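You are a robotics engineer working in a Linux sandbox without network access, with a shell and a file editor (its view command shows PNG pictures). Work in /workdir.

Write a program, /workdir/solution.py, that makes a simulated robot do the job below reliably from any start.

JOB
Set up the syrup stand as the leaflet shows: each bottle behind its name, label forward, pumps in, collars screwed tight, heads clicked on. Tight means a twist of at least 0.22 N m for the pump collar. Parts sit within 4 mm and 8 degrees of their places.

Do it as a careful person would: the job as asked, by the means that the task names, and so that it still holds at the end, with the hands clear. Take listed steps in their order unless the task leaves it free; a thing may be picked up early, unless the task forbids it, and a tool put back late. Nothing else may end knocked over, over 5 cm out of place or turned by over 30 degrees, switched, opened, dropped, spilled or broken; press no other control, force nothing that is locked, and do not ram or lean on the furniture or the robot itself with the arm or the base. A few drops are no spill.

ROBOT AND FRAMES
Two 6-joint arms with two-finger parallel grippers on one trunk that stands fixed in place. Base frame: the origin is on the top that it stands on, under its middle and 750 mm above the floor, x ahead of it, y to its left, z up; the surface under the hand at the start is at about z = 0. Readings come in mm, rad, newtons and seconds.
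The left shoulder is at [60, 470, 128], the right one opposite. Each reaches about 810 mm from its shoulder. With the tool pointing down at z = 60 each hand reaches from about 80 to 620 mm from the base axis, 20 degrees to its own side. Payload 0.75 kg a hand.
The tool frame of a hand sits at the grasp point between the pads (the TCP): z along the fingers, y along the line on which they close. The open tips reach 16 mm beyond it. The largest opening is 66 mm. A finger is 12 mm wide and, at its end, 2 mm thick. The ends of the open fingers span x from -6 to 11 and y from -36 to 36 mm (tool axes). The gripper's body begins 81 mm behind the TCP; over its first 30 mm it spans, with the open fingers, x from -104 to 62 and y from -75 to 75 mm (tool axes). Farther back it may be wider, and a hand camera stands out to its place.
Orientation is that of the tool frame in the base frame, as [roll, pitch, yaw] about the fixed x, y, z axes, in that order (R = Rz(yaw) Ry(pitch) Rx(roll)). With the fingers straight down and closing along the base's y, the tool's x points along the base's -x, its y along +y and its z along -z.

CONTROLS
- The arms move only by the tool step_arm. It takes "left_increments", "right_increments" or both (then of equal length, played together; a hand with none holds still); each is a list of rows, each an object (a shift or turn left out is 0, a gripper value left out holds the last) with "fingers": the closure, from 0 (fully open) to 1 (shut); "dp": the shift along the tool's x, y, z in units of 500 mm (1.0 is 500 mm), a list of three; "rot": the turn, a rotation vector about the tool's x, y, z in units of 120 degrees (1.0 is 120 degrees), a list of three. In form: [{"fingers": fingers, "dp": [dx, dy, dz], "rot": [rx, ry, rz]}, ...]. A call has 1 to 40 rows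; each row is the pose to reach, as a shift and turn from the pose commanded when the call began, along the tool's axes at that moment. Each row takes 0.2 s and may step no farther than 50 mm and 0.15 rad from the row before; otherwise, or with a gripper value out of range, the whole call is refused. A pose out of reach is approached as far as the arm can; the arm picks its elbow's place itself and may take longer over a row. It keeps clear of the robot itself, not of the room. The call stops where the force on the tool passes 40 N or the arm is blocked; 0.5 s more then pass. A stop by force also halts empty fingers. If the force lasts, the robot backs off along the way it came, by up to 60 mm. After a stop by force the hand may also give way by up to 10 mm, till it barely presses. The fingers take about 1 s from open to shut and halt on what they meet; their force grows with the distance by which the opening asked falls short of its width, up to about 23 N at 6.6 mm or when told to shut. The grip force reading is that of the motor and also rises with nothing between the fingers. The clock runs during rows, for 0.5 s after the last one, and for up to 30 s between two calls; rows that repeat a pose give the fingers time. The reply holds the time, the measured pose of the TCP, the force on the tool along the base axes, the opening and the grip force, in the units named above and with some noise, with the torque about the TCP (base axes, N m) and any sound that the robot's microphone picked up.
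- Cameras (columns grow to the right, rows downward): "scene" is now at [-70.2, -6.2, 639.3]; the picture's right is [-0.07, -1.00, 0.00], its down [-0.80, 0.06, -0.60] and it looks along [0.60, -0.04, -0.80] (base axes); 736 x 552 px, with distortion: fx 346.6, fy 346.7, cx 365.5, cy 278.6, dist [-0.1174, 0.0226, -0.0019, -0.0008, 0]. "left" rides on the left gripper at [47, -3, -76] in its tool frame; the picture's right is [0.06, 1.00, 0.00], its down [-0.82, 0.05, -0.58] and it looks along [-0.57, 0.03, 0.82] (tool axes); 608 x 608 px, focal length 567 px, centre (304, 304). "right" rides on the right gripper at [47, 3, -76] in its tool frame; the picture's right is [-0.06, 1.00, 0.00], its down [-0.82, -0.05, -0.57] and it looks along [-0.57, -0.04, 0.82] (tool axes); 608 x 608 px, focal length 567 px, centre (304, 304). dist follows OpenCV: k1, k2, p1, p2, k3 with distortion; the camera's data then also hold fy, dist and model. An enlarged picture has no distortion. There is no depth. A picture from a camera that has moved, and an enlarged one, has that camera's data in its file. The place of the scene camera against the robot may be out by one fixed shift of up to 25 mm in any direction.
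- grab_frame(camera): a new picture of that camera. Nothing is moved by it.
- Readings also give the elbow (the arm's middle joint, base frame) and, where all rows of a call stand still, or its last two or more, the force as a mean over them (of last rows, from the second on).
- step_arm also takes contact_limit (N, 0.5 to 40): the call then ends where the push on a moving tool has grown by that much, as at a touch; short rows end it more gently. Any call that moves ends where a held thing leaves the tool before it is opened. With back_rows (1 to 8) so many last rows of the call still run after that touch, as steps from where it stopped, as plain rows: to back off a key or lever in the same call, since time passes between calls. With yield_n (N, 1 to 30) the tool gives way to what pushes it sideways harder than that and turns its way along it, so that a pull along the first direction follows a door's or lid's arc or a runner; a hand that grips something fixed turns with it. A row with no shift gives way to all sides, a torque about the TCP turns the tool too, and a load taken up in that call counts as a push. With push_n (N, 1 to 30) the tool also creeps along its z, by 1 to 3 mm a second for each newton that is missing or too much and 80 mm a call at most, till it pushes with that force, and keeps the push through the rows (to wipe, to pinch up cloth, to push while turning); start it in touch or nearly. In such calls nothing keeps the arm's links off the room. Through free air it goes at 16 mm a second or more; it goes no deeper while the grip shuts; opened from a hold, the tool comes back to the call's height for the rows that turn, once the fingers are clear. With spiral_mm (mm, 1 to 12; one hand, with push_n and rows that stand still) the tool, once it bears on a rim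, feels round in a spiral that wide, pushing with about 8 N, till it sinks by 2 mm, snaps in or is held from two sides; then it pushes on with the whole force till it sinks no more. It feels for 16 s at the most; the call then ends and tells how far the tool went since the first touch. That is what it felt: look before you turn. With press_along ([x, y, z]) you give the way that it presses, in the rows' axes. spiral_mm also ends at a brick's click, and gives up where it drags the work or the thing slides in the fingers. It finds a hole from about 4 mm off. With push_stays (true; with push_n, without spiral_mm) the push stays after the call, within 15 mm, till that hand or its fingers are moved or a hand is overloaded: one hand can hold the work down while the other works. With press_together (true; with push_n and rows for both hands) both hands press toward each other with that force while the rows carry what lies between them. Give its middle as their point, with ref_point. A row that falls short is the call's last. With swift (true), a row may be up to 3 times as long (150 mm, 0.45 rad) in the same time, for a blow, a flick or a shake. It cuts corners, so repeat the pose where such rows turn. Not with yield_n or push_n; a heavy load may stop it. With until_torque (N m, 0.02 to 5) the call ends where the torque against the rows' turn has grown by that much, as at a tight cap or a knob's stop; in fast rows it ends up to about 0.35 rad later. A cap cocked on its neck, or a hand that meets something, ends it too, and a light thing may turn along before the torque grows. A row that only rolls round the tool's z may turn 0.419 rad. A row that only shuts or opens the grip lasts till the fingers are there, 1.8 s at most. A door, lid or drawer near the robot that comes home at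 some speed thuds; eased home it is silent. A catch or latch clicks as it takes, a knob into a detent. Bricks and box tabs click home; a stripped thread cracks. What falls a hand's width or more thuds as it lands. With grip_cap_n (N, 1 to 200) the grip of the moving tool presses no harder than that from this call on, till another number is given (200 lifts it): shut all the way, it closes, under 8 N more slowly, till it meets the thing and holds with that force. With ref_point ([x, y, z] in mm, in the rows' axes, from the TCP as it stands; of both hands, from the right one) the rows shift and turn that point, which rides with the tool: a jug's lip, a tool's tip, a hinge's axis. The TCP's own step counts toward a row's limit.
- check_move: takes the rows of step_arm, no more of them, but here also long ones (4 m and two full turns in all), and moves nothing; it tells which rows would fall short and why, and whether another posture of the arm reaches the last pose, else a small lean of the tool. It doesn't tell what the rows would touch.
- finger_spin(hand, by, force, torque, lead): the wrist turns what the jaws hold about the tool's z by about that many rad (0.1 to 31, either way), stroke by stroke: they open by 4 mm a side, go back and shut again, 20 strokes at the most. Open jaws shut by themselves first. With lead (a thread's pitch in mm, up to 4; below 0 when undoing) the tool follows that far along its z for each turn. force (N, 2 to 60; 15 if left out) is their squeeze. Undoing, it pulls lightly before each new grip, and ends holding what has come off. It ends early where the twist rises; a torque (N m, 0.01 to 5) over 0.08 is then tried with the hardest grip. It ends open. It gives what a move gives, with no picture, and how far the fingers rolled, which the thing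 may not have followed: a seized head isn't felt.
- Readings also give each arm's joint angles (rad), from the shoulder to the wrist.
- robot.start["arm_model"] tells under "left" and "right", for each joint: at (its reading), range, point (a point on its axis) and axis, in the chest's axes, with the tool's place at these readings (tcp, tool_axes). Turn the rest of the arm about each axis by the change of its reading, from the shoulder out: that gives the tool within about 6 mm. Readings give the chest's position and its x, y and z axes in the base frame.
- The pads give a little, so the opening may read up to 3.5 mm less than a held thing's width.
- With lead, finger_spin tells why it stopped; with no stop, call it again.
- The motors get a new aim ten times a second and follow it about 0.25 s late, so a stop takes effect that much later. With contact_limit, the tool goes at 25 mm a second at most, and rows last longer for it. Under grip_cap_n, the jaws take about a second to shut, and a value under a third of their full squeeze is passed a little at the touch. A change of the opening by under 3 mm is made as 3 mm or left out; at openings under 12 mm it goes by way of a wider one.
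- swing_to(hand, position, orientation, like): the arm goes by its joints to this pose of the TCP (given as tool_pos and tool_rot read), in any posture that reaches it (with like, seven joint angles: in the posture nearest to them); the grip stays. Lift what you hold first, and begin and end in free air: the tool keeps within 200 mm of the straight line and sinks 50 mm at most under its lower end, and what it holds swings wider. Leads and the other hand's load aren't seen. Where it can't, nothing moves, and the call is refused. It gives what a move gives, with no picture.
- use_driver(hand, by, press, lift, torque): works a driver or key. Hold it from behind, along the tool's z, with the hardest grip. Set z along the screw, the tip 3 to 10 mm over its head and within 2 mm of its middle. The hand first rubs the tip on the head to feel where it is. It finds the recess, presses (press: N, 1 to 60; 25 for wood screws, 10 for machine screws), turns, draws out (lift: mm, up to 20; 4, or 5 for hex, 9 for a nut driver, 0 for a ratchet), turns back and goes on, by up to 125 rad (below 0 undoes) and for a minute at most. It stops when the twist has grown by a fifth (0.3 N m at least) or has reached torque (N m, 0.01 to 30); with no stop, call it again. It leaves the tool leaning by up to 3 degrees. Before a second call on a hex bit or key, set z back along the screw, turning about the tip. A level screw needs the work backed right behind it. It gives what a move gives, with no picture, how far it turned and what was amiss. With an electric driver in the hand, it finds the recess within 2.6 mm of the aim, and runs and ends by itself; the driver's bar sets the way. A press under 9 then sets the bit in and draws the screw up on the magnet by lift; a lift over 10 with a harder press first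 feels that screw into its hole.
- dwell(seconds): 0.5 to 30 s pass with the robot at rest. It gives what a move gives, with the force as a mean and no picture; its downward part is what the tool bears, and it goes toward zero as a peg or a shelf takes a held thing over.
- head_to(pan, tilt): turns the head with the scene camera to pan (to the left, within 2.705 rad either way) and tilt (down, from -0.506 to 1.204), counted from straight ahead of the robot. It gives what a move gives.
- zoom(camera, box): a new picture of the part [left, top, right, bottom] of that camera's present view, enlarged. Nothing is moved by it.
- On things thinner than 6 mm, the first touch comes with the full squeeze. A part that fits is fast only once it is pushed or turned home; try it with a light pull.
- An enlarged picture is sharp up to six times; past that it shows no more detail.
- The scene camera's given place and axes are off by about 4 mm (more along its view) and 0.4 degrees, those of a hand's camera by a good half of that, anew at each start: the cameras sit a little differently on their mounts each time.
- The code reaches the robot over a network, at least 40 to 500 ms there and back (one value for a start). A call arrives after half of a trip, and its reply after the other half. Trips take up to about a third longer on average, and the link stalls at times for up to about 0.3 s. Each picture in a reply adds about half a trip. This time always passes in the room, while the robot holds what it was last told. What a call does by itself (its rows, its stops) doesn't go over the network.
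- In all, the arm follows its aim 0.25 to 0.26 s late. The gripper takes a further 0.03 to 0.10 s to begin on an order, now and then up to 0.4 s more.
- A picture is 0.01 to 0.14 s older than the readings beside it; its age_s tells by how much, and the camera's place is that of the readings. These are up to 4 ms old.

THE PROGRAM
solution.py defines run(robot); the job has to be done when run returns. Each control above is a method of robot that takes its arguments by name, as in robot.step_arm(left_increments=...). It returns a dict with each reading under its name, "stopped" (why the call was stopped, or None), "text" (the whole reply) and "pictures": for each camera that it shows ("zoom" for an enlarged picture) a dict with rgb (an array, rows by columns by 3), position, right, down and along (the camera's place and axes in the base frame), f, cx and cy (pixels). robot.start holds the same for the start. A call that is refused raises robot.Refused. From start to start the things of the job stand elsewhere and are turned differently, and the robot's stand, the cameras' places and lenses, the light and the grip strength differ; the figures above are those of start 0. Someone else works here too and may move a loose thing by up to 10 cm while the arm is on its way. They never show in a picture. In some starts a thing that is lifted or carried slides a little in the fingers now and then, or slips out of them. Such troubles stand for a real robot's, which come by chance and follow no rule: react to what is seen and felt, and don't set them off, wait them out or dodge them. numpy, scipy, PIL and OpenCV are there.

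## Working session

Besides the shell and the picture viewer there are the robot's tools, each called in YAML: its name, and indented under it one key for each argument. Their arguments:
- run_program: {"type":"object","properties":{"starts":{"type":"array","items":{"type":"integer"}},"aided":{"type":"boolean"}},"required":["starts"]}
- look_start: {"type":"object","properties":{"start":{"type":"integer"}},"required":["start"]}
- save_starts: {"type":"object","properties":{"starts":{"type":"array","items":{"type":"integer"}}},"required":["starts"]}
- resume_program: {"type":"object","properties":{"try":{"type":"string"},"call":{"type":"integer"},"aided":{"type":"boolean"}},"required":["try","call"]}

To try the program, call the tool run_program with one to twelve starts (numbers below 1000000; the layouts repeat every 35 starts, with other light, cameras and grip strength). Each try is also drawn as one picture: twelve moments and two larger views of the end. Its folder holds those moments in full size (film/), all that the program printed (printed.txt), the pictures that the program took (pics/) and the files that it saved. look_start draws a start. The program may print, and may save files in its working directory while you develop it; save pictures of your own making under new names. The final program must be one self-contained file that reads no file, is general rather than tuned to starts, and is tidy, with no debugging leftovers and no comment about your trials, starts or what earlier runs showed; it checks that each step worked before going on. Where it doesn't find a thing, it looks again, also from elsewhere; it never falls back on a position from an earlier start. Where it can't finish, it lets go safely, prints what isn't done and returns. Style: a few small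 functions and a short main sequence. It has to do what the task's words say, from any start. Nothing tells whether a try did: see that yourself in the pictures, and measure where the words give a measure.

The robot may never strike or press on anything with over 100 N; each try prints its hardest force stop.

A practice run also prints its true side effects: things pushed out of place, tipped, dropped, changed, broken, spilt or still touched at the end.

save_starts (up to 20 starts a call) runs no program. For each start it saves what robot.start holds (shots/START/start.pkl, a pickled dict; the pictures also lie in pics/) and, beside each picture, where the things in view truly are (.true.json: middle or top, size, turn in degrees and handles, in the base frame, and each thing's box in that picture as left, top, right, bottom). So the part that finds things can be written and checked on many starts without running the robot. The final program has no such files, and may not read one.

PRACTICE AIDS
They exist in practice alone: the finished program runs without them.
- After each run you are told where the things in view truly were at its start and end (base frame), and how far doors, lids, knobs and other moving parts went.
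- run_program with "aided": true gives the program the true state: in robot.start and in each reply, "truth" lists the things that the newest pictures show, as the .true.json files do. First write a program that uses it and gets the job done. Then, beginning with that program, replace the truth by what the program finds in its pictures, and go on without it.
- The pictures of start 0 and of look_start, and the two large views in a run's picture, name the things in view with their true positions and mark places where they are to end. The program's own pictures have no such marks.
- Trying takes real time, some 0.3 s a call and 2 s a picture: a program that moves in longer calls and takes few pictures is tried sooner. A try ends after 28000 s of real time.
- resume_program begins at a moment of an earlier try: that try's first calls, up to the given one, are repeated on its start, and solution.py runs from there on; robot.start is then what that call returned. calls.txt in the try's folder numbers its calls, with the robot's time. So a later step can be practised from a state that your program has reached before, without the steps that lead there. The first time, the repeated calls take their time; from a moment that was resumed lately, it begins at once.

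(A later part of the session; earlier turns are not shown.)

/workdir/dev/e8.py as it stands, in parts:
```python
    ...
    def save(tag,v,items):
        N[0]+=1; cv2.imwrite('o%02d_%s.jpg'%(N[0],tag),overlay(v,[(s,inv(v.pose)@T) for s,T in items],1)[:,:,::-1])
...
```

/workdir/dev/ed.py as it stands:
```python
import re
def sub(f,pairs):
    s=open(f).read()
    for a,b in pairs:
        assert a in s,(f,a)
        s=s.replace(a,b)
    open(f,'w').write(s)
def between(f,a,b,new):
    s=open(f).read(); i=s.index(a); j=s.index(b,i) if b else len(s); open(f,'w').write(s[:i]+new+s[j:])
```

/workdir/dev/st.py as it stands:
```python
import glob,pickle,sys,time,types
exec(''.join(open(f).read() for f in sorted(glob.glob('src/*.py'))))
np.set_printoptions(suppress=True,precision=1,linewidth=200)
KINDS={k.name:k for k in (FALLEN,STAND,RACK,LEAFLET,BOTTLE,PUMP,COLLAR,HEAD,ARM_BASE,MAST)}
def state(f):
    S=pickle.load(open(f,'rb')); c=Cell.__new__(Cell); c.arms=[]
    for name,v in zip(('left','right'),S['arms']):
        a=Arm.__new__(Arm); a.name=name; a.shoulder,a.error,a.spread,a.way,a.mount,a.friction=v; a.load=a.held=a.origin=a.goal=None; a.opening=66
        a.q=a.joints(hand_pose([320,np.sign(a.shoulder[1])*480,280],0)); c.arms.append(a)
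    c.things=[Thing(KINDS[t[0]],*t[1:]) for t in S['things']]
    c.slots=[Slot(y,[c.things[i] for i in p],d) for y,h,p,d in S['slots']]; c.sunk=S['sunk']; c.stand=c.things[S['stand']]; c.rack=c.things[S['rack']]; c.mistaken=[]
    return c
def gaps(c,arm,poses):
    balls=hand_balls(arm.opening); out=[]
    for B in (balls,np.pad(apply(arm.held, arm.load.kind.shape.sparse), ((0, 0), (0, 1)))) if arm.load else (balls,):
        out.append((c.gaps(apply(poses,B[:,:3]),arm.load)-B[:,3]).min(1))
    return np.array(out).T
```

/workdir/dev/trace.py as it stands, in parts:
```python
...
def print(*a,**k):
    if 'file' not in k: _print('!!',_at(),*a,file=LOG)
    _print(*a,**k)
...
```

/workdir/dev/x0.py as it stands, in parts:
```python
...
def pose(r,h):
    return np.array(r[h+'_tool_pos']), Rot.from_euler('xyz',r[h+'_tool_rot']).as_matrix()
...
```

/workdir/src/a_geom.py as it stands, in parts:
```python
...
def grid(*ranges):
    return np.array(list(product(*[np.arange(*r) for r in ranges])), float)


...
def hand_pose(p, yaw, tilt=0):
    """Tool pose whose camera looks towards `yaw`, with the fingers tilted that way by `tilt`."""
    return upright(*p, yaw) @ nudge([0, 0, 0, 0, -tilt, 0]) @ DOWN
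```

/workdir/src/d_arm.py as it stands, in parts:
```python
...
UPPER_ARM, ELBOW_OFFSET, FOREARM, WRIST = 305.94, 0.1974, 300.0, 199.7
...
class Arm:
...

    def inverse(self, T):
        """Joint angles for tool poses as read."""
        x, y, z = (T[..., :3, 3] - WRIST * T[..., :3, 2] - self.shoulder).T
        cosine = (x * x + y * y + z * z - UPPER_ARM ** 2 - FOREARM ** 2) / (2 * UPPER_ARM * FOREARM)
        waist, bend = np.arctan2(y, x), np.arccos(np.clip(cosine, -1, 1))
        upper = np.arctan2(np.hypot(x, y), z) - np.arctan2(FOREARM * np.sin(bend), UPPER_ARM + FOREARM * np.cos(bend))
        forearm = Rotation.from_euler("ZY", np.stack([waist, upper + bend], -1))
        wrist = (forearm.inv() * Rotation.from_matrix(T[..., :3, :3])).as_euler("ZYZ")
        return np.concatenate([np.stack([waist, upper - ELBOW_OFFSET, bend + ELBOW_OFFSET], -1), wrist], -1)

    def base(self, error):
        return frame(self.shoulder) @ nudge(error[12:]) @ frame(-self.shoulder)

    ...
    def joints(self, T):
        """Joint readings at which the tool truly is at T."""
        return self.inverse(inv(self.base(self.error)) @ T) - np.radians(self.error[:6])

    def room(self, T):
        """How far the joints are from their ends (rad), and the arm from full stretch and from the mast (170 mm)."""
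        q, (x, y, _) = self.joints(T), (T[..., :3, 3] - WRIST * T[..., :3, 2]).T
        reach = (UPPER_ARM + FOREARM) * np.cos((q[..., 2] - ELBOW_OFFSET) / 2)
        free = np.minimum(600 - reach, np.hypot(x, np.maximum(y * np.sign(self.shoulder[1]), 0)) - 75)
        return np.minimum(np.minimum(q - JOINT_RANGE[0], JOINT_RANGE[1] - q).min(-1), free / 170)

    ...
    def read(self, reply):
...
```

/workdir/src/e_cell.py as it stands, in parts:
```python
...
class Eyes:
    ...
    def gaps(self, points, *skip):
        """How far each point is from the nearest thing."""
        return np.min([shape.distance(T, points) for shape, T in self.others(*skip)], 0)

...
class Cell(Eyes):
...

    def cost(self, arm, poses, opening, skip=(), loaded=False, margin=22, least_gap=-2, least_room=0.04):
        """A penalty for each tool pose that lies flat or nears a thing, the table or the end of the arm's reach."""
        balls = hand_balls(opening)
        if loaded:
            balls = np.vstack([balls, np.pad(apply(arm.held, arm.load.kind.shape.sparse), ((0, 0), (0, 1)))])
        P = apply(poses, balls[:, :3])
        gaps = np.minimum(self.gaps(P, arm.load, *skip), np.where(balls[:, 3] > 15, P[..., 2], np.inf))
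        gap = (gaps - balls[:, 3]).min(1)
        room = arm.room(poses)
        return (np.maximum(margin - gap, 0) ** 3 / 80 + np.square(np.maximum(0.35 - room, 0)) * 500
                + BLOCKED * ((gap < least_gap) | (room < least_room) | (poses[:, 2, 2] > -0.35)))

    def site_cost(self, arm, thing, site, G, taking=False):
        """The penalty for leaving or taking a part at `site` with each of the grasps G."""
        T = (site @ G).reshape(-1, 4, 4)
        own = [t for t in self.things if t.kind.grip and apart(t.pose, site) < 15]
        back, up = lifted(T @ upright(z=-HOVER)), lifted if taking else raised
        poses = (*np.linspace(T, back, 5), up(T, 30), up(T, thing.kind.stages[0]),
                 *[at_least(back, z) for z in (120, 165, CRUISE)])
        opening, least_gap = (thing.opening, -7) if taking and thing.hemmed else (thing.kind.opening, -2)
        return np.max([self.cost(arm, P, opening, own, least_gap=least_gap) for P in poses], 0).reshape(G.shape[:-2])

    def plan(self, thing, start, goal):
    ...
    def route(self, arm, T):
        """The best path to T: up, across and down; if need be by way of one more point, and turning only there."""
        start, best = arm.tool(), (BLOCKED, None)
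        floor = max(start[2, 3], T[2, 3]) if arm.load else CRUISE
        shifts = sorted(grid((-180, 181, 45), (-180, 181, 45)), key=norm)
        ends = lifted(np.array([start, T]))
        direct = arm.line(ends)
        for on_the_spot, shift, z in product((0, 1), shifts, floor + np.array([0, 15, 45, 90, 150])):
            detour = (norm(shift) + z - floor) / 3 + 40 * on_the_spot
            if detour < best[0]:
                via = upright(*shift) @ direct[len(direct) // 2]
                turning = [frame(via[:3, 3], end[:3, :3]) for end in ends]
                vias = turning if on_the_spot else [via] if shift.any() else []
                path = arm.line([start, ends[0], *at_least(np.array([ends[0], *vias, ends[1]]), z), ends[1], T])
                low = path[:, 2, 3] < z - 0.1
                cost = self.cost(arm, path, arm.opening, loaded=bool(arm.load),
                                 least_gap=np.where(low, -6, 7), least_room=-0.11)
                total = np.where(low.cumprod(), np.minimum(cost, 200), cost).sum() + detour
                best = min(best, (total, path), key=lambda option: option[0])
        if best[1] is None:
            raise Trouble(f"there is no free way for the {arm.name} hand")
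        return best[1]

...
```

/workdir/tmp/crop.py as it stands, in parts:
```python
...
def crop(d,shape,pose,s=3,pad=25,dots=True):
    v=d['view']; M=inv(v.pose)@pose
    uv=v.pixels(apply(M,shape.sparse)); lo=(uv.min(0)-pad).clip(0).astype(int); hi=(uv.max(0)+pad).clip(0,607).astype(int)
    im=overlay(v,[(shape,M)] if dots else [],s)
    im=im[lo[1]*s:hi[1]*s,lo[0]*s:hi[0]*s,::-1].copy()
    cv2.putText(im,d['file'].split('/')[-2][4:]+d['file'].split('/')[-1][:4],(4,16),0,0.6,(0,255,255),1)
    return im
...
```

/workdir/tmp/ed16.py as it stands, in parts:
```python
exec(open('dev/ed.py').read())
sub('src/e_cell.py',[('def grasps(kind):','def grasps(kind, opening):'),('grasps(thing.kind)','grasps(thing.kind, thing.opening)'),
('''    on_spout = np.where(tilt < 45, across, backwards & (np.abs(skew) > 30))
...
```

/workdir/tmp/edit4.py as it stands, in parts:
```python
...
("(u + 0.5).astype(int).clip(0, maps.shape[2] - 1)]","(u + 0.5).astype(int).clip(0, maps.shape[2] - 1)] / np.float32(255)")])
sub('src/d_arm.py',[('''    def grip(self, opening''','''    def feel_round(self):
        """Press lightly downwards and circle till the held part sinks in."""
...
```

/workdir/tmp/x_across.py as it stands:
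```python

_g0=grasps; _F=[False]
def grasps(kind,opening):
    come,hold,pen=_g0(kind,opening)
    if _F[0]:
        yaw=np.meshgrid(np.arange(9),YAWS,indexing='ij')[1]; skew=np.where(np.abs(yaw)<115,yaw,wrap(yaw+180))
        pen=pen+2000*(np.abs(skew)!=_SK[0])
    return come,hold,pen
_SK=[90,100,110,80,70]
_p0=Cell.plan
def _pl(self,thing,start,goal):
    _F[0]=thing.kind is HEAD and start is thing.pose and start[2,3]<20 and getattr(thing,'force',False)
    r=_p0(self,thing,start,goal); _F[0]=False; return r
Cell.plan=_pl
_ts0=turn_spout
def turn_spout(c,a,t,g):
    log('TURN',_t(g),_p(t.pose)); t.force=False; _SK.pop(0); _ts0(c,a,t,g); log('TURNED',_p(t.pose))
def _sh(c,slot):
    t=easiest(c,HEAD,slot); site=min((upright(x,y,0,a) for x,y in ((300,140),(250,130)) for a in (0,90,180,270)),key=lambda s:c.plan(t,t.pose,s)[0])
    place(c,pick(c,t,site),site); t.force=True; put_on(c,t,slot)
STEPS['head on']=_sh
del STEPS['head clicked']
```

```bash
cd /workdir && grep  "TURN\|PICK\|!!\|sight\|==\|halfway\|out of reach\|HELD\|travel" runs/054_start243/log.txt | cut -c1-200 | head -50; ls runs/054_start243/state*
```

```text
   #554 t866 PICK head (233.0 -320.7 0.1 yaw -99 lean 0.0) cost 226
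   #556 t877 travel right (219.9 -344.8 60.2 yaw 61 tilt 30)
    #557 t877 sight H o001_head (232.3 -321.6 -0.0 yaw -95 lean 0.0) moved [-0.7 -1.  -0.1] [-0.  -0.   3.9] sup 0.83 ERR [-3.1 -0.9 -0. ] yaw -2 TILT 0
    #562 t882 sight H o002_head (232.8 -321.2 -0.8 yaw -95 lean 0.0) moved [ 0.5  0.5 -0.7] [-0.  -0.  -0.4] sup 0.67 ERR [-2.7 -0.4 -0.8] yaw -2 TILT 0
   #566 t887 PICKED head right open 23.5 grip pt [ 0.9 -1.   9.7]
   #567 t898 travel right (247.7 126.4 61.3 yaw 71 tilt 30)
   halfway 264.34 (150.0 60.0 0.0 yaw -90 lean 0.0)
   #585 t919 PICK head (250.0 130.0 0.0 yaw -90 lean 0.0) cost 210
   #588 t954 travel left (227.4 130.0 50.6 yaw -0 tilt 45)
    #589 t954 sight H o011_head (250.2 130.5 0.5 yaw -94 lean 0.0) moved [0.2 0.5 0.5] [-0.   0.  -3.6] sup 0.68 ERR [0.1 1.2 0.5] yaw -6 TILT 0
TURN (0.0 9.2 18.8 yaw 90 tilt 45) (250.2 130.5 0.5 yaw -94 lean 0.0)
    #599 t967 sight H o012_head (254.2 128.6 0.8 yaw -59 lean 0.0) moved [ 4.  -1.9  0.2] [-0.  -0.  34.4] sup 0.66 ERR [-0.4 -0.4  0.8] yaw -5 TILT 0
TURNED (254.2 128.6 0.8 yaw -59 lean 0.0)
   #601 t977 travel left (254.2 128.6 66.3 yaw -49 tilt 0)
    #602 t977 sight H o013_head (255.4 128.2 -0.0 yaw -55 lean 0.0) moved [ 1.2 -0.5 -0.8] [0.  0.  4.5] sup 0.81 ERR [ 1.9 -0.1 -0. ] yaw -1 TILT 0
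    #607 t983 sight H o014_head (255.3 128.3 0.9 yaw -55 lean 0.0) moved [-0.1  0.2  0.9] [-0.  0. -0.] sup 0.71 ERR [1.8 0.  0.9] yaw -1 TILT 0
   #610 t987 PICKED head left open 22.4 grip pt [ 0.1 -0.3  6. ]
   halfway 47.82 (150.0 60.0 0.0 yaw 180 lean 0.0)
   #611 t1003 travel left (150.0 59.7 58.5 yaw -170 tilt 1)
   #628 t1022 PICK head (150.0 60.0 0.0 yaw 180 lean 0.0) cost 47
   #630 t1030 travel left (141.2 63.2 65.4 yaw 160 tilt 10)
    #631 t1030 sight H o023_head (148.2 57.2 -0.2 yaw 180 lean 0.0) moved [-1.8 -2.8 -0.2] [-0.   0.  -0.1] sup 0.83 ERR [ 0.6  0.4 -0.2] yaw -0 TILT 0
    #636 t1036 sight H o024_head (147.6 57.2 0.4 yaw 180 lean 0.0) moved [-0.5  0.1  0.6] [0.  0.  0.1] sup 0.79 ERR [0.1 0.4 0.4] yaw -0 TILT 0
   #639 t1040 PICKED head left open 22.4 grip pt [ 1.3 -0.2  6. ]
   #640 t1045 travel left (235.6 0.2 229.2 yaw 159 tilt 9)
    #659 t1065 sight H o035_head (259.0 -6.5 172.2 yaw 180 lean 0.3) moved [-0.1  0.9  0.4] [ 0.2 -0.2  0. ] sup 0.91 ERR [ 0.5 -0.2  0.3] yaw -0 TILT 2
    #659 t1065 sight H o036_head (259.0 -6.6 172.3 yaw 180 lean 0.6) moved [-0.1  0.7  0.5] [ 0.5 -0.3 -0. ] sup 0.93 ERR [ 0.5 -0.2  0.4] yaw -0 TILT 2
   #659 t1065 PICK head (278.5 -362.5 -0.1 yaw -99 lean 0.0) cost 230
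   #663 t1086 travel right (247.8 -337.4 52.0 yaw -39 tilt 45)
    #664 t1086 sight H o037_head (278.6 -363.7 -0.1 yaw -101 lean 0.0) moved [ 0.2 -1.2 -0. ] [-0.   0.  -1.6] sup 0.67 ERR [-3.5 -0.7 -0.1] yaw -5 TILT 0
    #669 t1092 sight H o038_head (278.2 -363.3 -0.1 yaw -103 lean 0.0) moved [-0.4  0.3  0. ] [-0.   0.  -2.4] sup 0.68 ERR [-4.6 -0.2 -0.1] yaw -7 TILT 0
   #673 t1098 PICKED head right open 23.1 grip pt [-1.6 -0.9 10.7]
!! #673 t1098 Trying again: a head cannot be put down the way it is held.
   #674 t1102 travel right (272.2 -357.0 58.8 yaw -41 tilt 45)
   #693 t1125 PICK head (278.2 -363.3 -0.1 yaw -83 lean 0.0) cost 215
   #695 t1137 travel right (267.4 -388.6 60.0 yaw 67 tilt 30)
    #696 t1137 sight H o048_head (278.1 -360.6 -1.1 yaw -96 lean 0.0) moved [-0.1  2.7 -1. ] [ -0.   -0.  -12.6] sup 0.78 ERR [-2.6  1.1 -1.1] yaw -2 TILT 0
   #698 t1144 travel right (262.0 -382.9 59.0 yaw 54 tilt 30)
    #699 t1144 sight H o049_head (278.1 -360.8 -1.1 yaw -96 lean 0.0) moved [ 0.  -0.1  0. ] [-0.  -0.  -0.8] sup 0.80 ERR [-2.8  1.  -1.1] yaw -2 TILT 0
    #704 t1150 sight H o050_head (278.2 -361.2 -0.7 yaw -97 lean 0.0) moved [ 0.1 -0.4  0.4] [-0.  -0.  -0.9] sup 0.64 ERR [-2.9  0.6 -0.7] yaw -3 TILT 0
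   #707 t1154 PICKED head right open 23.1 grip pt [-0.4 -1.   9.4]
!! #707 t1154 Trying again: a head cannot be put down the way it is held.
   #708 t1156 travel right (274.4 -364.7 59.7 yaw 54 tilt 30)
   #732 t1185 PICK head (278.2 -361.2 -0.7 yaw -97 lean 0.0) cost 230
   #734 t1196 travel right (246.7 -337.3 51.4 yaw -37 tilt 45)
    #735 t1196 sight H o060_head (278.4 -360.6 -0.3 yaw -98 lean 0.0) moved [0.2 0.6 0.4] [-0.  0. -1.] sup 0.68 ERR [-2.9 -0.8 -0.3] yaw -5 TILT 0
    #740 t1202 sight H o061_head (277.9 -360.5 0.1 yaw -100 lean 0.0) moved [-0.5  0.1  0.4] [-0.   0.  -2.4] sup 0.70 ERR [-4.1 -0.6  0.1] yaw -7 TILT 0
   #744 t1208 PICKED head right open 23.8 grip pt [-0.4 -1.  12.6]
!! #744 t1208 Trying again: a head cannot be put down the way it is held.
   #745 t1211 travel right (271.1 -354.1 61.1 yaw -38 tilt 45)ls: cannot access 'runs/054_start243/state*': No such file or directory
```

```bash
cd /workdir && python3 - <<'EOF'
import sys; sys.path.insert(0,'dev')
from ed import *
sub('src/e_cell.py',[('''        opening, least_gap = (thing.opening, -7) if taking and thing.hemmed else (thing.kind.opening, -2)
        return np.max([self.cost(arm, P, opening, own, least_gap=least_gap) for P in poses], 0).reshape(G.shape[:-2])
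''','''        opening = (thing if taking else thing.kind).opening
        limits = (-7, -0.04) if thing is arm.load or (taking and thing.hemmed) else (-2, 0.04)
        return np.max([self.cost(arm, P, opening, own, limits=limits) for P in poses], 0).reshape(G.shape[:-2])
'''),
("loaded=False, margin=22, least_gap=-2, least_room=0.04):","loaded=False, margin=22, limits=(-2, 0.04)):"),
('''        """A penalty for each tool pose that lies flat or nears a thing, the table or the end of the arm's reach."""''',
'''        """A penalty for each tool pose that lies flat or nears a thing, the table or the end of the arm's reach.

        `limits` are the least gap and the least room that will do."""'''),
("((gap < least_gap) | (room < least_room) |","((gap < limits[0]) | (room < limits[1]) |"),
('''                cost = self.cost(arm, path, arm.opening, loaded=bool(arm.load),
                                 least_gap=np.where(low, -6, 7), least_room=-0.11)
''','''                cost = self.cost(arm, path, arm.opening, loaded=bool(arm.load), limits=(np.where(low, -8, 7), -0.11))
'''),
])
EOF
grep -n "least_gap\|least_room" src/*.py dev/*.py; awk 'length>120' src/*.py; python3 dev/resume.py runs/041_start243 553 tmp/x_across.py; python3 -m py_compile solution.py
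```

```text
dev/plan_test.py:14:        path=c.route(arm,T); cost=c.cost(arm,path,arm.opening,loaded=bool(arm.load),least_gap=-99,least_room=-9).sum()
```

resume_program:
  try: "041_start243"
  call: 553
  aided: true

```text
start 243: the program ran to its end; ended at 2384 s after 799 calls; force stops 0; side effects: none; picture: runs/055_start243/film.png
truly, at the start (base frame, mm): vanilla syrup middle [192.0, 200.0, 66.0], turned -101.0 degrees; dip pump middle [383.0, -255.0, 82.0], turned -90.0 degrees; cherry syrup middle [311.0, 126.0, 66.0], turned -108.0 degrees; dip pump middle [383.0, -310.0, 82.0], turned -90.0 degrees; mint syrup middle [174.0, -28.0, 66.0], turned -87.0 degrees; dip pump middle [383.0, -365.0, 82.0], turned -90.0 degrees; pump collar middle [80.0, -184.0, 10.0], turned -97.0 degrees; pump head middle [170.0, -389.0, 10.0], turned 19.0 degrees; pump collar middle [164.0, -252.0, 10.0], turned -95.0 degrees; pump head middle [239.0, -326.0, 10.0], turned -3.0 degrees; pump collar middle [318.0, -256.0, 10.0], turned -104.0 degrees; pump head middle [284.0, -368.0, 10.0], turned -6.0 degrees; crank middle [391.0, 401.0, 19.0], turned -93.0 degrees; domed thumb nut middle [333.0, 470.0, 10.0], turned -90.0 degrees; mill case middle [313.0, 610.0, 53.0], turned -90.0 degrees; mill leaflet middle [567.0, 610.0, 133.0], turned -90.0 degrees
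truly, at the end (base frame, mm): vanilla syrup middle [255.0, -27.0, 79.0], turned -87.0 degrees; dip pump middle [262.0, -173.0, 100.0], turned -90.0 degrees; cherry syrup middle [258.0, -91.0, 77.0], turned -87.0 degrees; dip pump middle [259.0, -93.0, 101.0], turned 75.0 degrees; mint syrup middle [262.0, -172.0, 76.0], turned -89.0 degrees; dip pump middle [255.0, -39.0, 100.0], turned -86.0 degrees; pump collar middle [257.0, -60.0, 134.0], turned -53.0 degrees; pump head middle [304.0, 134.0, 10.0], turned 1.0 degrees; pump collar middle [259.0, -95.0, 142.0], turned -103.0 degrees; pump head middle [240.0, -79.0, 168.0], turned -87.0 degrees; pump collar middle [262.0, -172.0, 140.0], turned -112.0 degrees; pump head middle [245.0, -173.0, 182.0], turned -87.0 degrees; grounds drawer middle [248.0, 359.0, 21.0], turned -86.0 degrees; syrup leaflet middle [515.0, 42.0, 133.0], turned -76.0 degrees; syrup stand middle [258.0, -87.0, 17.0], turned -87.0 degrees; crank middle [391.0, 401.0, 19.0], turned -93.0 degrees
Trying again: the stand has been shifted.
Trying again: a head cannot be put down the way it is held.
Trying again: a head does not go home.
Trying again: a head does not go home.
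Trying again: a head does not go home.
CRASH IndexError('list index out of range')
```

```bash
cd /workdir && grep  "TURN\|PICK\|!!\|==\|halfway\|out of reach\|HELD\|travel\|SHIFT\|stop" runs/055_start243/log.txt | cut -c1-200 | head -60; tail -22 runs/055_start243/log.txt | cut -c1-160
```

```text
   #554 t866 PICK head (233.0 -320.7 0.1 yaw -99 lean 0.0) cost 226
   #556 t876 travel right (219.9 -344.8 60.2 yaw 61 tilt 30)
   #567 t888 PICKED head right open 23.5 grip pt [ 0.5 -1.   9.4]
   #568 t899 travel right (247.6 126.2 60.9 yaw 71 tilt 30)
   halfway 264.34 (150.0 60.0 0.0 yaw -90 lean 0.0)
   #586 t919 PICK head (250.0 130.0 0.0 yaw -90 lean 0.0) cost 210
   #589 t951 travel left (227.4 130.0 50.6 yaw -0 tilt 45)
TURN (0.0 9.2 18.8 yaw 90 tilt 45) (248.5 131.4 0.6 yaw -93 lean 0.0)
TURNED (252.6 129.3 0.5 yaw -60 lean 0.0)
   #601 t974 travel left (252.6 129.3 66.0 yaw -50 tilt 0)
   #610 t983 PICKED head left open 22.4 grip pt [ 0.2 -0.3  6.1]
   halfway 47.82 (150.0 60.0 0.0 yaw 180 lean 0.0)
   #611 t999 travel left (150.0 59.7 58.6 yaw -170 tilt 1)
   #629 t1018 PICK head (150.0 60.0 0.0 yaw 180 lean 0.0) cost 47
   #631 t1026 travel left (141.2 63.2 65.4 yaw 160 tilt 10)
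   #640 t1036 PICKED head left open 22.4 grip pt [-0.2 -0.2  6.2]
   #641 t1041 travel left (235.3 0.2 229.7 yaw 160 tilt 10)
   #660 t1061 PICK head (278.5 -362.5 -0.1 yaw -99 lean 0.0) cost 230
   #664 t1082 travel right (247.8 -337.4 52.0 yaw -39 tilt 45)
   #673 t1093 PICKED head right open 23.5 grip pt [ 0.7 -1.  10.5]
   #675 t1106 travel right (244.2 126.0 60.5 yaw 42 tilt 45)
   halfway 320.79 (150.0 20.0 0.0 yaw 0 lean 0.0)
   #694 t1128 PICK head (250.0 130.0 0.0 yaw 0 lean 0.0) cost 279
   #698 t1165 travel left (253.9 152.3 50.6 yaw -100 tilt 45)
TURN (-1.6 -9.1 18.8 yaw -100 tilt 45) (248.6 129.8 0.3 yaw 4 lean 0.0)
TURNED (251.1 123.5 0.4 yaw -41 lean 0.0)
   #713 t1192 travel left (251.1 123.5 65.9 yaw -21 tilt 0)
   #722 t1202 PICKED head left open 22.4 grip pt [-1.7 -0.3  6.1]
   halfway 55.07 (150.0 20.0 0.0 yaw 180 lean 0.0)
   #723 t1218 travel left (151.7 20.3 58.6 yaw -160 tilt 0)
   #741 t1238 PICK head (150.0 20.0 0.0 yaw 180 lean 0.0) cost 37
   #745 t1258 travel right (150.0 20.0 65.5 yaw 20 tilt 0)
   #754 t1268 PICKED head right open 21.8 grip pt [-0.1 -1.   5.6]
   #755 t1276 travel right (272.2 -86.6 229.0 yaw 19 tilt 0)
   SHIFTED stand (253.3 -98.0 -0.0 yaw 2 lean 0.0)
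!! #756 t1276 Trying again: the stand has been shifted.
   #757 t1284 travel right (149.3 19.0 58.9 yaw 21 tilt 0)
   #776 t1310 PICK head (149.8 18.1 0.8 yaw -179 lean 0.0) cost 18
   #779 t1329 travel left (141.6 22.6 66.2 yaw 151 tilt 10)
   #791 t1341 PICKED head left open 23.1 grip pt [-1.5 -0.3  8.4]
   #792 t1345 travel left (249.9 129.8 61.0 yaw 151 tilt 10)
   halfway 2041.33 (150.0 -60.0 0.0 yaw 180 lean 0.0)
   #810 t1364 PICK head (250.0 130.0 0.0 yaw 180 lean 0.0) cost 2033
   #812 t1388 travel left (241.9 134.7 65.4 yaw 150 tilt 10)
   #822 t1398 PICKED head left open 23.5 grip pt [-0.8 -0.2  8.7]
   halfway 30.87 (150.0 -60.0 0.0 yaw 180 lean 0.0)
   #823 t1411 travel left (149.3 -59.9 61.2 yaw 150 tilt 9)
   #841 t1431 PICK head (150.0 -60.0 0.0 yaw 180 lean 0.0) cost 2009
   #846 t1458 travel right (150.0 -60.0 65.5 yaw 180 tilt 0)
   #855 t1468 PICKED head right open 22.1 grip pt [ 0.7 -1.   5.4]
   #856 t1474 travel right (242.5 -184.1 228.9 yaw -176 tilt 1)
   #873 t1492 PICK head (157.0 -383.9 0.0 yaw -70 lean 0.0) cost 164
   #876 t1505 travel right (174.7 -362.9 60.2 yaw 50 tilt 30)
   #885 t1515 PICKED head right open 23.5 grip pt [ 0.8 -0.9  9. ]
!! #885 t1515 Trying again: a head cannot be put down the way it is held.
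   halfway 82.31 (150.0 -120.0 0.0 yaw 90 lean 0.0)
   #887 t1538 travel right (146.8 -125.8 58.6 yaw -129 tilt 42)
   #908 t1570 PICK head (150.0 -120.0 0.0 yaw 90 lean 0.0) cost 45
   #910 t1586 travel left (140.7 -103.9 63.6 yaw -60 tilt 20)
   #922 t1599 PICKED head left open 24.1 grip pt [ 3.1 -0.3 10. ]
    ~~~~^^^
  File "solution.py", line 1398, in work
    list(STEPS.values())[slot.done](cell, slot)
    ~~~~~~~~~~~~~~~~~~~~~~~~~~~~~~~^^^^^^^^^^^^
  File "solution.py", line 1578, in _sh
    place(c,pick(c,t,site),site); t.force=True; put_on(c,t,slot)
                                                ~~~~~~^^^^^^^^^^
  File "solution.py", line 1170, in put_on
    ease(cell, thing, goal, cell.plan(thing, thing.pose, goal)[0])
                            ~~~~~~~~~^^^^^^^^^^^^^^^^^^^^^^^^^
  File "solution.py", line 1571, in _pl
    r=_p0(self,thing,start,goal); _F[0]=False; return r
  File "solution.py", line 861, in plan
    options, (come, hold, penalty) = [], grasps(thing.kind, thing.opening)
                                         ~~~~~~^^^^^^^^^^^^^^^^^^^^^^^^^^^
  File "solution.py", line 1565, in grasps
    pen=pen+2000*(np.abs(skew)!=_SK[0])
                                ~~~^^^
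IndexError: list index out of range

!! #1352 t2384 CRASH IndexError('list index out of range')
END #1352 t2384 RSS 197 cpu 341
```

View /workdir/runs/055_start243/film.png

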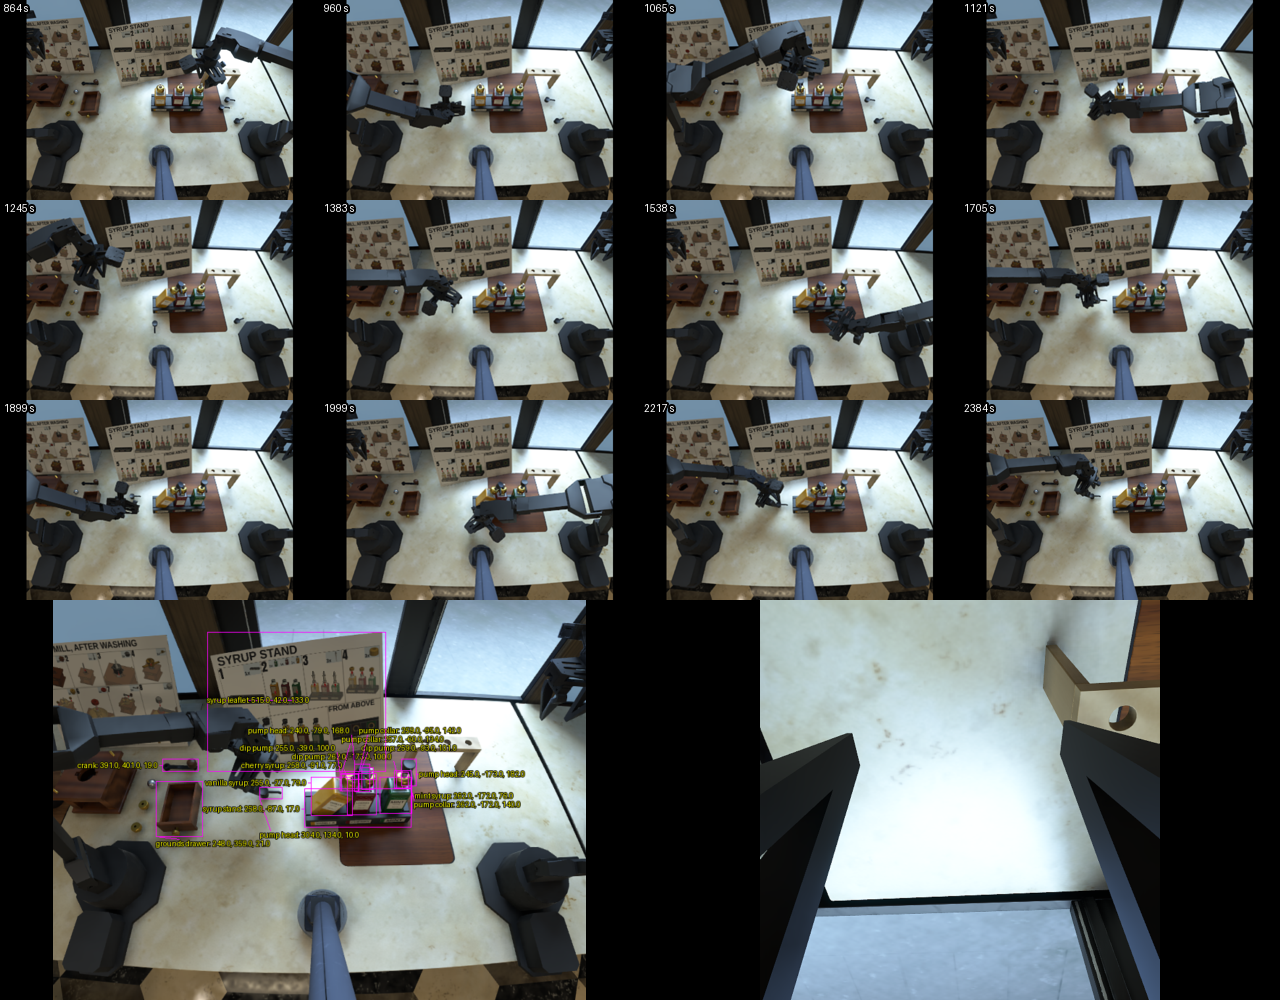

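```bash
cd /workdir && python3 - <<'EOF'
import sys; sys.path.insert(0,'dev')
from ed import *
between('src/d_arm.py','    def inverse','    def base','''    def reach_for(self, T):
        """The wrist's places for tool poses, and the angles of waist, upper arm and elbow that bring it there."""
        wrist = T[..., :3, 3] - WRIST * T[..., :3, 2]
        x, y, z = (wrist - self.shoulder).T
        cosine = (x * x + y * y + z * z - UPPER_ARM ** 2 - FOREARM ** 2) / (2 * UPPER_ARM * FOREARM)
        bend = np.arccos(np.clip(cosine, -1, 1))
        upper = np.arctan2(np.hypot(x, y), z) - np.arctan2(FOREARM * np.sin(bend), UPPER_ARM + FOREARM * np.cos(bend))
        return wrist, np.arctan2(y, x), upper, bend

    def inverse(self, T):
        """Joint angles for tool poses as read."""
        _, waist, upper, bend = self.reach_for(T)
        forearm = Rotation.from_euler("ZY", np.stack([waist, upper + bend], -1))
        wrist = (forearm.inv() * Rotation.from_matrix(T[..., :3, :3])).as_euler("ZYZ")
        return np.concatenate([np.stack([waist, upper - ELBOW_OFFSET, bend + ELBOW_OFFSET], -1), wrist], -1)

    def forearm(self, T):
        """Points along the forearm for each tool pose."""
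        wrist, waist, upper, bend = self.reach_for(T)
        out, up = np.sin(upper + bend), np.cos(upper + bend)
        return wrist[:, None] - np.c_[out * np.cos(waist), out * np.sin(waist), up][:, None] * grid((40, 241, 50))

''')
sub('src/d_arm.py',[("q, (x, y, _) = self.joints(T), (T[..., :3, 3] - WRIST * T[..., :3, 2]).T","q, (x, y, _) = self.joints(T), self.reach_for(T)[0].T")])
sub('src/e_cell.py',[("        gap = (gaps - balls[:, 3]).min(1)\n","        gap = np.minimum((gaps - balls[:, 3]).min(1), self.gaps(arm.forearm(poses), arm.load).min(1) - 40)\n")])
sub('dev/plan_test.py',[("least_gap=-99,least_room=-9","limits=(-99,-9)")])
EOF
cat dev/plan_test.py; cat > tmp/t1.py <<'EOF'
exec(open('dev/st.py').read())
c=state('runs/052_start243/state0611.pkl'); arm=c.arms[1]; arm.opening=23
for T in (hand_pose([244.2,126,60.5],42,45),hand_pose([246,128,24],42,45),hand_pose([247.6,126.2,22],71,30)):
    F=arm.forearm(T[None]); print(F[0].round(), c.gaps(F).round(), c.cost(arm,T[None],23))
EOF
python3 tmp/t1.py
```

```text
import sys,glob
exec(open('dev/data.py').read().replace("('a_geom','b_shapes','c_fit')","('a_geom','b_shapes','c_fit','d_arm','e_cell','f_job')"))
LEAF=pickle.load(open('tmp/leaf.pkl','rb'))
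class Mock:
    def __init__(s,n): s.start=pickle.load(open(f'shots/{n}/start.pkl','rb'))
def make(n):
    c=Cell(Mock(n)); tr=truth(n)
    c.stand=Thing(STAND,upright(*tr['stand'][0])); c.things=[c.stand,Thing(RACK,upright(*tr['rack'][0])),Thing(LEAFLET,LEAF.get(n%35,upright(548,0)))]
    for k in (BOTTLE,PUMP,COLLAR,HEAD): c.things+=[Thing(k,upright(*q)) for q in tr[k.name]]
    c.rack=c.things[1]; c.slots=[Slot(y) for y in (-85,0,85)]; return c
def go(c,arm,T):
    t0=time.time()
    try:
        path=c.route(arm,T); cost=c.cost(arm,path,arm.opening,loaded=bool(arm.load),limits=(-99,-9)).sum()
        B=hand_balls(arm.opening)
        if arm.load: B=np.vstack([B,np.pad(apply(arm.held, arm.load.kind.shape.sparse), ((0, 0), (0, 1)))])
        g=(c.gaps(apply(path,B[:,:3]),arm.load)-B[:,3]).min(1)[path[:,2,3]>path[:,2,3].max()-0.1].min()
        r='%.0f/%d'%(cost,len(path))+(' G%.0f'%g if g<14 else '')+(' ROOM%.2f'%arm.room(path).min() if arm.room(path).min()<0.05 else '')+(' T%.0f'%(time.time()-t0) if time.time()-t0>5 else '')
    except Trouble: r='NOWAY'
    arm.q=arm.joints(T); return r
def pick(c,t,goal):
    cost,arm,G,H=c.plan(t,t.pose,goal); k=t.kind
    if cost>BLOCKED: raise Trouble('reach')
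    arm.opening=k.opening
    a=go(c,arm,t.pose@G@upright(z=-HOVER)); arm.q=arm.joints(raised(t.pose@G,k.stages[0])); arm.load,arm.held,arm.opening=t,inv(H),k.width
    gap=22-(80*c.site_cost(arm,t,t.pose,G[None])[0])**(1/3)
    OUT.append('%s%.0f t%.0f g%.0f%s %s'%(arm.name[0].upper(),cost,lean_of(G@DOWN),gap,'' if np.allclose(G,H) else ' skew',a)); return arm
def place(c,arm,goal,base=None):
    t=arm.load; k=t.kind; G=inv(arm.held)
    if len(k.yaws)==1:
        turns=np.array([upright(yaw=y) for y in YAWS]); goal=goal@turns[np.argmin(c.site_cost(arm,t,goal,turns@G))]
    b=go(c,arm,raised(goal,k.stages[0])@G); t.pose=goal; arm.load=None; arm.q=arm.joints(goal@G@upright(z=-HOVER))
    OUT.append(b+(' |' if base else ' @%s %.0f,%.0f;'%(k.name,*goal[:2,3])))
def sight(*a): pass
for n in map(int,sys.argv[1:]):
    c=make(n); t0=time.time(); print('layout',n,'stand',c.stand.pose[1,3])
    for k in (BOTTLE,PUMP,COLLAR,HEAD):
        OUT=[]
        for i,slot in (list(enumerate(c.slots)) if k is BOTTLE else list(enumerate(c.slots))[::-1]):
            try:
                if k is BOTTLE: make_room(c,slot)
                put_on(c,c.loose(k)[-1] if k is BOTTLE else easiest(c,k,slot),slot)
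            except Trouble as e: OUT.append('FAIL %s |'%e)
        print('  ',k.name,' '.join(OUT),'%.0fs'%(time.time()-t0))
[[ 134.   -5.  218.]
 [ 126.  -50.  239.]
 [ 119.  -95.  259.]
 [ 112. -140.  280.]
 [ 105. -185.  300.]] [[70. 70. 70. 70. 70.]] [10189.3]
[[ 135.   -1.  184.]
 [ 128.  -44.  208.]
 [ 121.  -88.  232.]
 [ 114. -131.  256.]
 [ 107. -174.  280.]] [[70. 70. 70. 70. 70.]] [146.8]
[[ 204.   -4.  210.]
 [ 190.  -48.  229.]
 [ 177.  -92.  248.]
 [ 163. -136.  267.]
 [ 149. -181.  285.]] [[20. 56. 70. 70. 70.]] [10917.4]
```

```bash
cd /workdir && awk '$1>=673 && $1<=714' runs/055_start243/moves.txt | cut -c1-130; sed -n '/#673/,/#713/p' runs/055_start243/log.txt | grep -v gauge | cut -c1-200; ls runs/055_start243/film
```

```text
674 step_arm right 21 [267.3, -52.5, 245.5] [-1.9, -8.4, -2.9] [-0.13, -0.05, -0.16] 23.5 26.0 
675 step_arm right 21 [234.3, 150.3, 63.2] [-1.5, -11.0, 2.3] [-0.15, 0.03, -0.14] 23.5 25.8 
677 step_arm right 2 [233.8, 151.6, 64.8] [-0.3, -3.1, -3.8] [0.15, -0.03, 0.17] 23.5 25.4 
678 step_arm right 6 [234.0, 151.2, 41.6] [0.9, 2.1, 3.3] [-0.15, 0.03, -0.2] 23.5 25.7 
680 step_arm right 6 [227.5, 150.1, 30.1] [1.3, 15.0, -4.5] [-0.27, 0.0, -0.09] 23.5 25.7 
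681 step_arm right 3 [229.4, 148.4, 33.4] [1.2, 11.8, -6.1] [0.13, 0.11, 0.11] 23.5 25.8 
682 step_arm right 2 [232.9, 149.3, 37.4] [0.5, 3.7, -4.8] [0.03, 0.05, -0.01] 23.5 25.8 
683 step_arm right 2 [233.0, 150.7, 38.4] [-1.2, -3.2, 0.6] [-0.12, 0.03, -0.17] 23.5 25.5 
684 step_arm right 3 [233.7, 151.1, 39.1] [-0.4, 0.6, 3.5] [-0.14, 0.07, 0.06] 23.5 25.8 
685 step_arm right 3 [232.7, 150.3, 35.1] [0.0, 0.0, 3.8] [-0.42, -0.05, 0.25] 23.5 25.8 
686 step_arm right 3 [230.9, 150.5, 30.4] [-0.7, 5.7, 5.7] [-0.76, -0.01, 0.02] 23.5 26.0 
687 step_arm right 2 [230.0, 150.2, 25.2] [-0.8, -4.7, 5.2] [-0.46, -0.06, 0.28] 23.5 26.2 
688 step_arm right 2 [230.7, 150.6, 24.0] [-0.3, -0.2, 6.2] [-0.76, 0.04, 0.09] 23.5 26.0 
689 step_arm right 2 [230.9, 151.2, 23.9] [0.4, 2.3, 9.7] [-0.72, -0.03, 0.28] 23.5 26.3 
690 step_arm right 2 [230.6, 150.1, 24.0] [1.7, 8.3, 2.8] [-0.66, 0.02, 0.47] 23.5 25.9 
692 step_arm right 2 [230.6, 149.8, 24.0] [0.2, 14.0, 2.1] [-0.92, 0.01, 0.04] 29.6 0.0 
693 step_arm right 2 [231.0, 149.6, 24.1] [1.5, 10.8, 2.5] [-0.57, 0.11, 0.27] 55.8 0.2 
694 step_arm right 7 [203.2, 127.1, 40.3] [3.7, 27.4, -11.3] [-0.4, 0.23, 0.7] 55.8 0.1 
695 step_arm left 2 [322.2, 486.4, 282.4] [-1.3, -0.7, -0.3] [0.02, 0.0, 0.04] 56.4 0.1 
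696 step_arm right 36 [302.7, -493.5, 270.8] [-4.0, -0.3, -5.7] [0.03, -0.21, -0.01] 55.8 0.0 
697 step_arm left 22 [280.9, 296.8, 241.4] [0.6, 0.8, 2.6] [0.15, 0.15, -0.07] 56.4 0.0 
698 step_arm left 22 [266.6, 161.4, 59.7] [-4.5, 4.4, 1.9] [-0.02, 0.08, -0.18] 56.4 0.0 
700 step_arm left 7 [268.3, 172.3, 26.8] [1.6, -0.4, 3.1] [-0.08, 0.06, -0.19] 56.4 0.1 
701 step_arm left 2 [266.1, 172.4, 26.4] [5.5, -3.6, -6.1] [0.06, -0.03, 0.16] 56.4 0.0 
702 step_arm left 3 [264.6, 165.1, 26.0] [-3.7, 3.5, 2.6] [-0.13, 0.09, -0.16] 56.4 0.1 
703 step_arm left 3 [265.2, 157.4, 27.0] [-3.6, 4.3, 1.9] [-0.06, 0.06, -0.14] 56.4 0.1 
704 step_arm left 3 [264.1, 151.5, 26.5] [-3.1, 5.7, 2.3] [-0.11, 0.05, -0.18] 56.4 0.0 
705 step_arm left 3 [263.8, 143.6, 27.4] [-3.8, 5.0, 2.5] [-0.05, 0.05, -0.2] 56.4 0.0 
706 step_arm left 3 [262.1, 136.8, 26.7] [-3.4, 5.0, 2.4] [-0.05, 0.06, -0.15] 56.4 0.0 
707 step_arm left 3 [261.8, 129.9, 27.4] [-3.4, 4.0, 2.8] [-0.1, 0.05, -0.23] 56.4 0.1 
708 step_arm left 8 [265.2, 161.8, 60.1] [6.2, -4.2, -5.0] [0.06, -0.05, 0.21] 56.4 0.1 
710 step_arm left 2 [264.9, 162.0, 60.1] [4.6, -3.8, -4.2] [0.07, -0.07, 0.19] 56.4 0.1 
711 step_arm right 8 [328.5, -474.1, 281.4] [-4.7, -1.1, -4.5] [0.08, -0.1, 0.09] 55.8 0.0 
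712 step_arm left 23 [255.3, 174.3, 215.3] [-3.4, 5.1, -3.8] [-0.17, -0.04, 0.01] 56.4 0.0 
713 step_arm left 22 [252.6, 133.6, 70.1] [0.0, -0.9, 4.0] [0.13, 0.13, -0.01] 56.4 0.2 
   #673 t1093 PICKED head right open 23.5 grip pt [ 0.7 -1.  10.5]
   #675 t1106 travel right (244.2 126.0 60.5 yaw 42 tilt 45)
     #682 t1115 settle 3 [1.1 0.1 1.1]
     #690 t1123 creep 8  off [-0.6  0.8  4.9] z/F 19.2/0 19.8/4 15.8/4 11.3/7 6.1/4 4.9/6 4.8/10 4.9/4 lat 1.3 1.6 1.4 1.9 1.0
   halfway 320.79 (150.0 20.0 0.0 yaw 0 lean 0.0)
   #694 t1128 PICK head (250.0 130.0 0.0 yaw 0 lean 0.0) cost 279
   #698 t1165 travel left (253.9 152.3 50.6 yaw -100 tilt 45)
    #699 t1165 sight H o047_head (248.6 129.8 0.3 yaw 4 lean 0.0) moved [-1.4 -0.2  0.3] [0.  0.  4.5] sup 0.61 ERR [1.1 1.2 0.3] yaw 4 TILT 0
TURN (-1.6 -9.1 18.8 yaw -100 tilt 45) (248.6 129.8 0.3 yaw 4 lean 0.0)
     #701 t1169 settle 1 [-0.4  0.3 -0.4]
     #707 t1176 creep 6  off [-0.5 -0.   0.3] z/F -0.9/1 -0.0/0 -0.5/0 0.4/1 -0.3/1 0.3/1 lat 27.6 21.7 13.7 6.9 0.5
    #709 t1178 sight H o048_head (251.1 123.5 0.4 yaw -41 lean 0.0) moved [ 2.5 -6.2  0.1] [  0.    0.  -45.4] sup 0.67 ERR [2.5 0.9 0.4] yaw 4 TILT 0
TURNED (251.1 123.5 0.4 yaw -41 lean 0.0)
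   #713 t1192 travel left (251.1 123.5 65.9 yaw -21 tilt 0)
00_864s.png
01_960s.png
02_1065s.png
03_1121s.png
04_1245s.png
05_1383s.png
06_1538s.png
07_1705s.png
08_1899s.png
09_1999s.png
10_2217s.png
11_2384s.png
```

```bash
cd /workdir/runs/055_start243 && python3 -c "
from PIL import Image
a=[Image.open('film/'+f) for f in ('03_1121s.png','04_1245s.png')]; print(a[0].size)
w,h=a[0].size; im=Image.new('RGB',(1400,560))
for i,x in enumerate(a): im.paste(x.crop((int(w*.2),int(h*.2),int(w*.8),int(h*.84))).resize((700,560)),(700*i,0))
im.save('/workdir/tmp/v.png')"; awk '$1>=713 && $1<=756' moves.txt | cut -c1-130 | awk 'NR%1==0' | head -40; cat calls.txt | sed -n '690,698p' | cut -c1-200
```

```text
(640, 400)
713 step_arm left 22 [252.6, 133.6, 70.1] [0.0, -0.9, 4.0] [0.13, 0.13, -0.01] 56.4 0.2 
715 step_arm left 6 [253.4, 137.8, 48.9] [-1.3, 1.3, 1.6] [-0.16, -0.12, 0.04] 56.4 0.1 
716 step_arm left 3 [253.7, 136.2, 41.9] [1.8, -0.7, 4.2] [0.1, 0.19, 0.07] 56.4 0.1 
717 step_arm left 3 [253.6, 136.2, 32.7] [0.8, -0.6, 4.3] [0.11, 0.16, 0.01] 56.4 0.1 
718 step_arm left 3 [252.9, 136.1, 23.2] [0.3, -0.6, 3.0] [0.22, 0.06, -0.03] 56.4 0.0 
720 step_arm left 2 [252.0, 137.0, 22.1] [-1.4, 3.5, 2.8] [-0.18, -0.08, -0.03] 22.4 26.7 
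721 step_arm left 6 [251.7, 136.2, 60.4] [0.5, -0.1, -5.6] [-0.14, -0.09, -0.03] 22.4 26.2 
723 step_arm left 34 [155.6, 33.4, 64.2] [-1.7, 8.6, 0.1] [-0.12, -0.14, -0.01] 22.4 26.1 
725 step_arm left 2 [155.4, 33.7, 63.5] [0.4, -0.9, 3.1] [0.21, -0.01, -0.01] 22.4 26.0 
726 step_arm left 6 [152.7, 33.8, 36.4] [-0.1, -1.7, 3.7] [0.19, -0.01, -0.04] 22.4 26.0 
728 step_arm left 2 [157.3, 34.8, 34.8] [0.0, -1.4, 3.1] [0.13, 0.13, 0.02] 22.4 25.9 
729 step_arm left 2 [154.3, 32.8, 36.8] [-2.2, 8.9, 0.0] [-0.16, 0.01, 0.11] 22.4 26.4 
730 step_arm left 2 [154.9, 30.4, 35.7] [-0.5, 0.3, 0.8] [0.19, -0.02, -0.03] 22.4 26.3 
731 step_arm left 2 [154.6, 34.6, 30.8] [-0.5, 3.2, 1.8] [-0.18, 0.05, 0.03] 22.4 26.0 
732 step_arm left 2 [154.3, 33.8, 28.8] [-1.4, 8.0, 0.6] [0.16, 0.09, 0.03] 22.4 25.7 
733 step_arm left 2 [155.0, 32.5, 27.2] [0.5, -1.2, 3.1] [0.11, 0.1, 0.0] 22.4 25.9 
734 step_arm left 2 [154.8, 33.1, 23.8] [0.2, -0.9, 3.6] [0.2, 0.02, -0.03] 22.4 26.1 
735 step_arm left 2 [154.6, 33.1, 23.7] [-0.2, 1.9, 7.4] [0.21, -0.1, -0.06] 22.4 26.3 
736 step_arm left 2 [154.5, 32.8, 23.6] [-1.5, 4.9, 16.2] [0.3, -0.01, -0.08] 22.4 26.1 
737 step_arm left 2 [154.5, 32.3, 24.1] [0.2, 2.8, -2.4] [0.07, 0.05, 0.0] 22.4 25.9 
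739 step_arm left 2 [154.9, 31.3, 25.6] [-1.6, 3.8, -1.7] [-0.23, 0.04, 0.03] 30.6 0.0 
740 step_arm left 2 [155.1, 31.1, 25.8] [-0.6, 3.2, -1.2] [-0.18, 0.02, 0.03] 55.4 0.0 
741 step_arm left 7 [154.1, 33.8, 62.7] [0.7, -1.7, -5.8] [-0.2, -0.07, 0.01] 55.4 0.1 
742 step_arm right 2 [330.2, -473.5, 282.7] [-0.6, 0.8, 0.4] [-0.01, 0.02, -0.02] 55.8 0.1 
743 step_arm left 23 [219.1, 218.9, 247.8] [4.0, -6.3, 1.9] [-0.06, -0.12, -0.03] 55.4 0.0 
744 step_arm left 22 [318.2, 486.1, 280.4] [-5.0, -1.5, -4.1] [0.04, 0.17, -0.03] 55.4 0.1 
745 step_arm right 31 [149.9, 37.2, 62.2] [0.7, 2.0, 3.3] [-0.17, 0.04, 0.01] 55.8 0.0 
747 step_arm right 5 [154.1, 35.8, 46.7] [0.4, 0.1, 3.2] [-0.17, 0.02, -0.03] 55.8 0.0 
748 step_arm right 3 [154.4, 35.5, 37.1] [0.1, 1.2, 3.7] [-0.2, 0.06, -0.02] 55.8 0.1 
749 step_arm right 3 [153.3, 36.3, 28.9] [0.7, 1.7, 2.8] [-0.18, 0.03, 0.02] 55.8 0.1 
750 step_arm right 3 [152.0, 35.9, 18.2] [0.5, -0.1, 2.8] [-0.16, 0.0, -0.03] 55.8 0.0 
752 step_arm right 2 [152.0, 36.0, 17.5] [-1.0, -5.1, 4.5] [0.18, -0.07, -0.01] 21.8 25.6 
753 step_arm right 6 [151.7, 34.4, 53.4] [0.7, 1.0, -5.7] [0.21, 0.0, 0.0] 21.8 25.5 
755 step_arm right 24 [281.1, -70.6, 232.8] [-5.0, -9.8, -6.4] [0.15, -0.13, 0.06] 21.8 26.0 
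690 1123.1 s step_arm
691 1123.2 s grab_frame
692 1125.0 s step_arm
693 1126.2 s step_arm
694 1128.2 s step_arm
695 1145.2 s step_arm
696 1155.3 s step_arm
697 1160.3 s step_arm
698 1165.3 s step_arm
```

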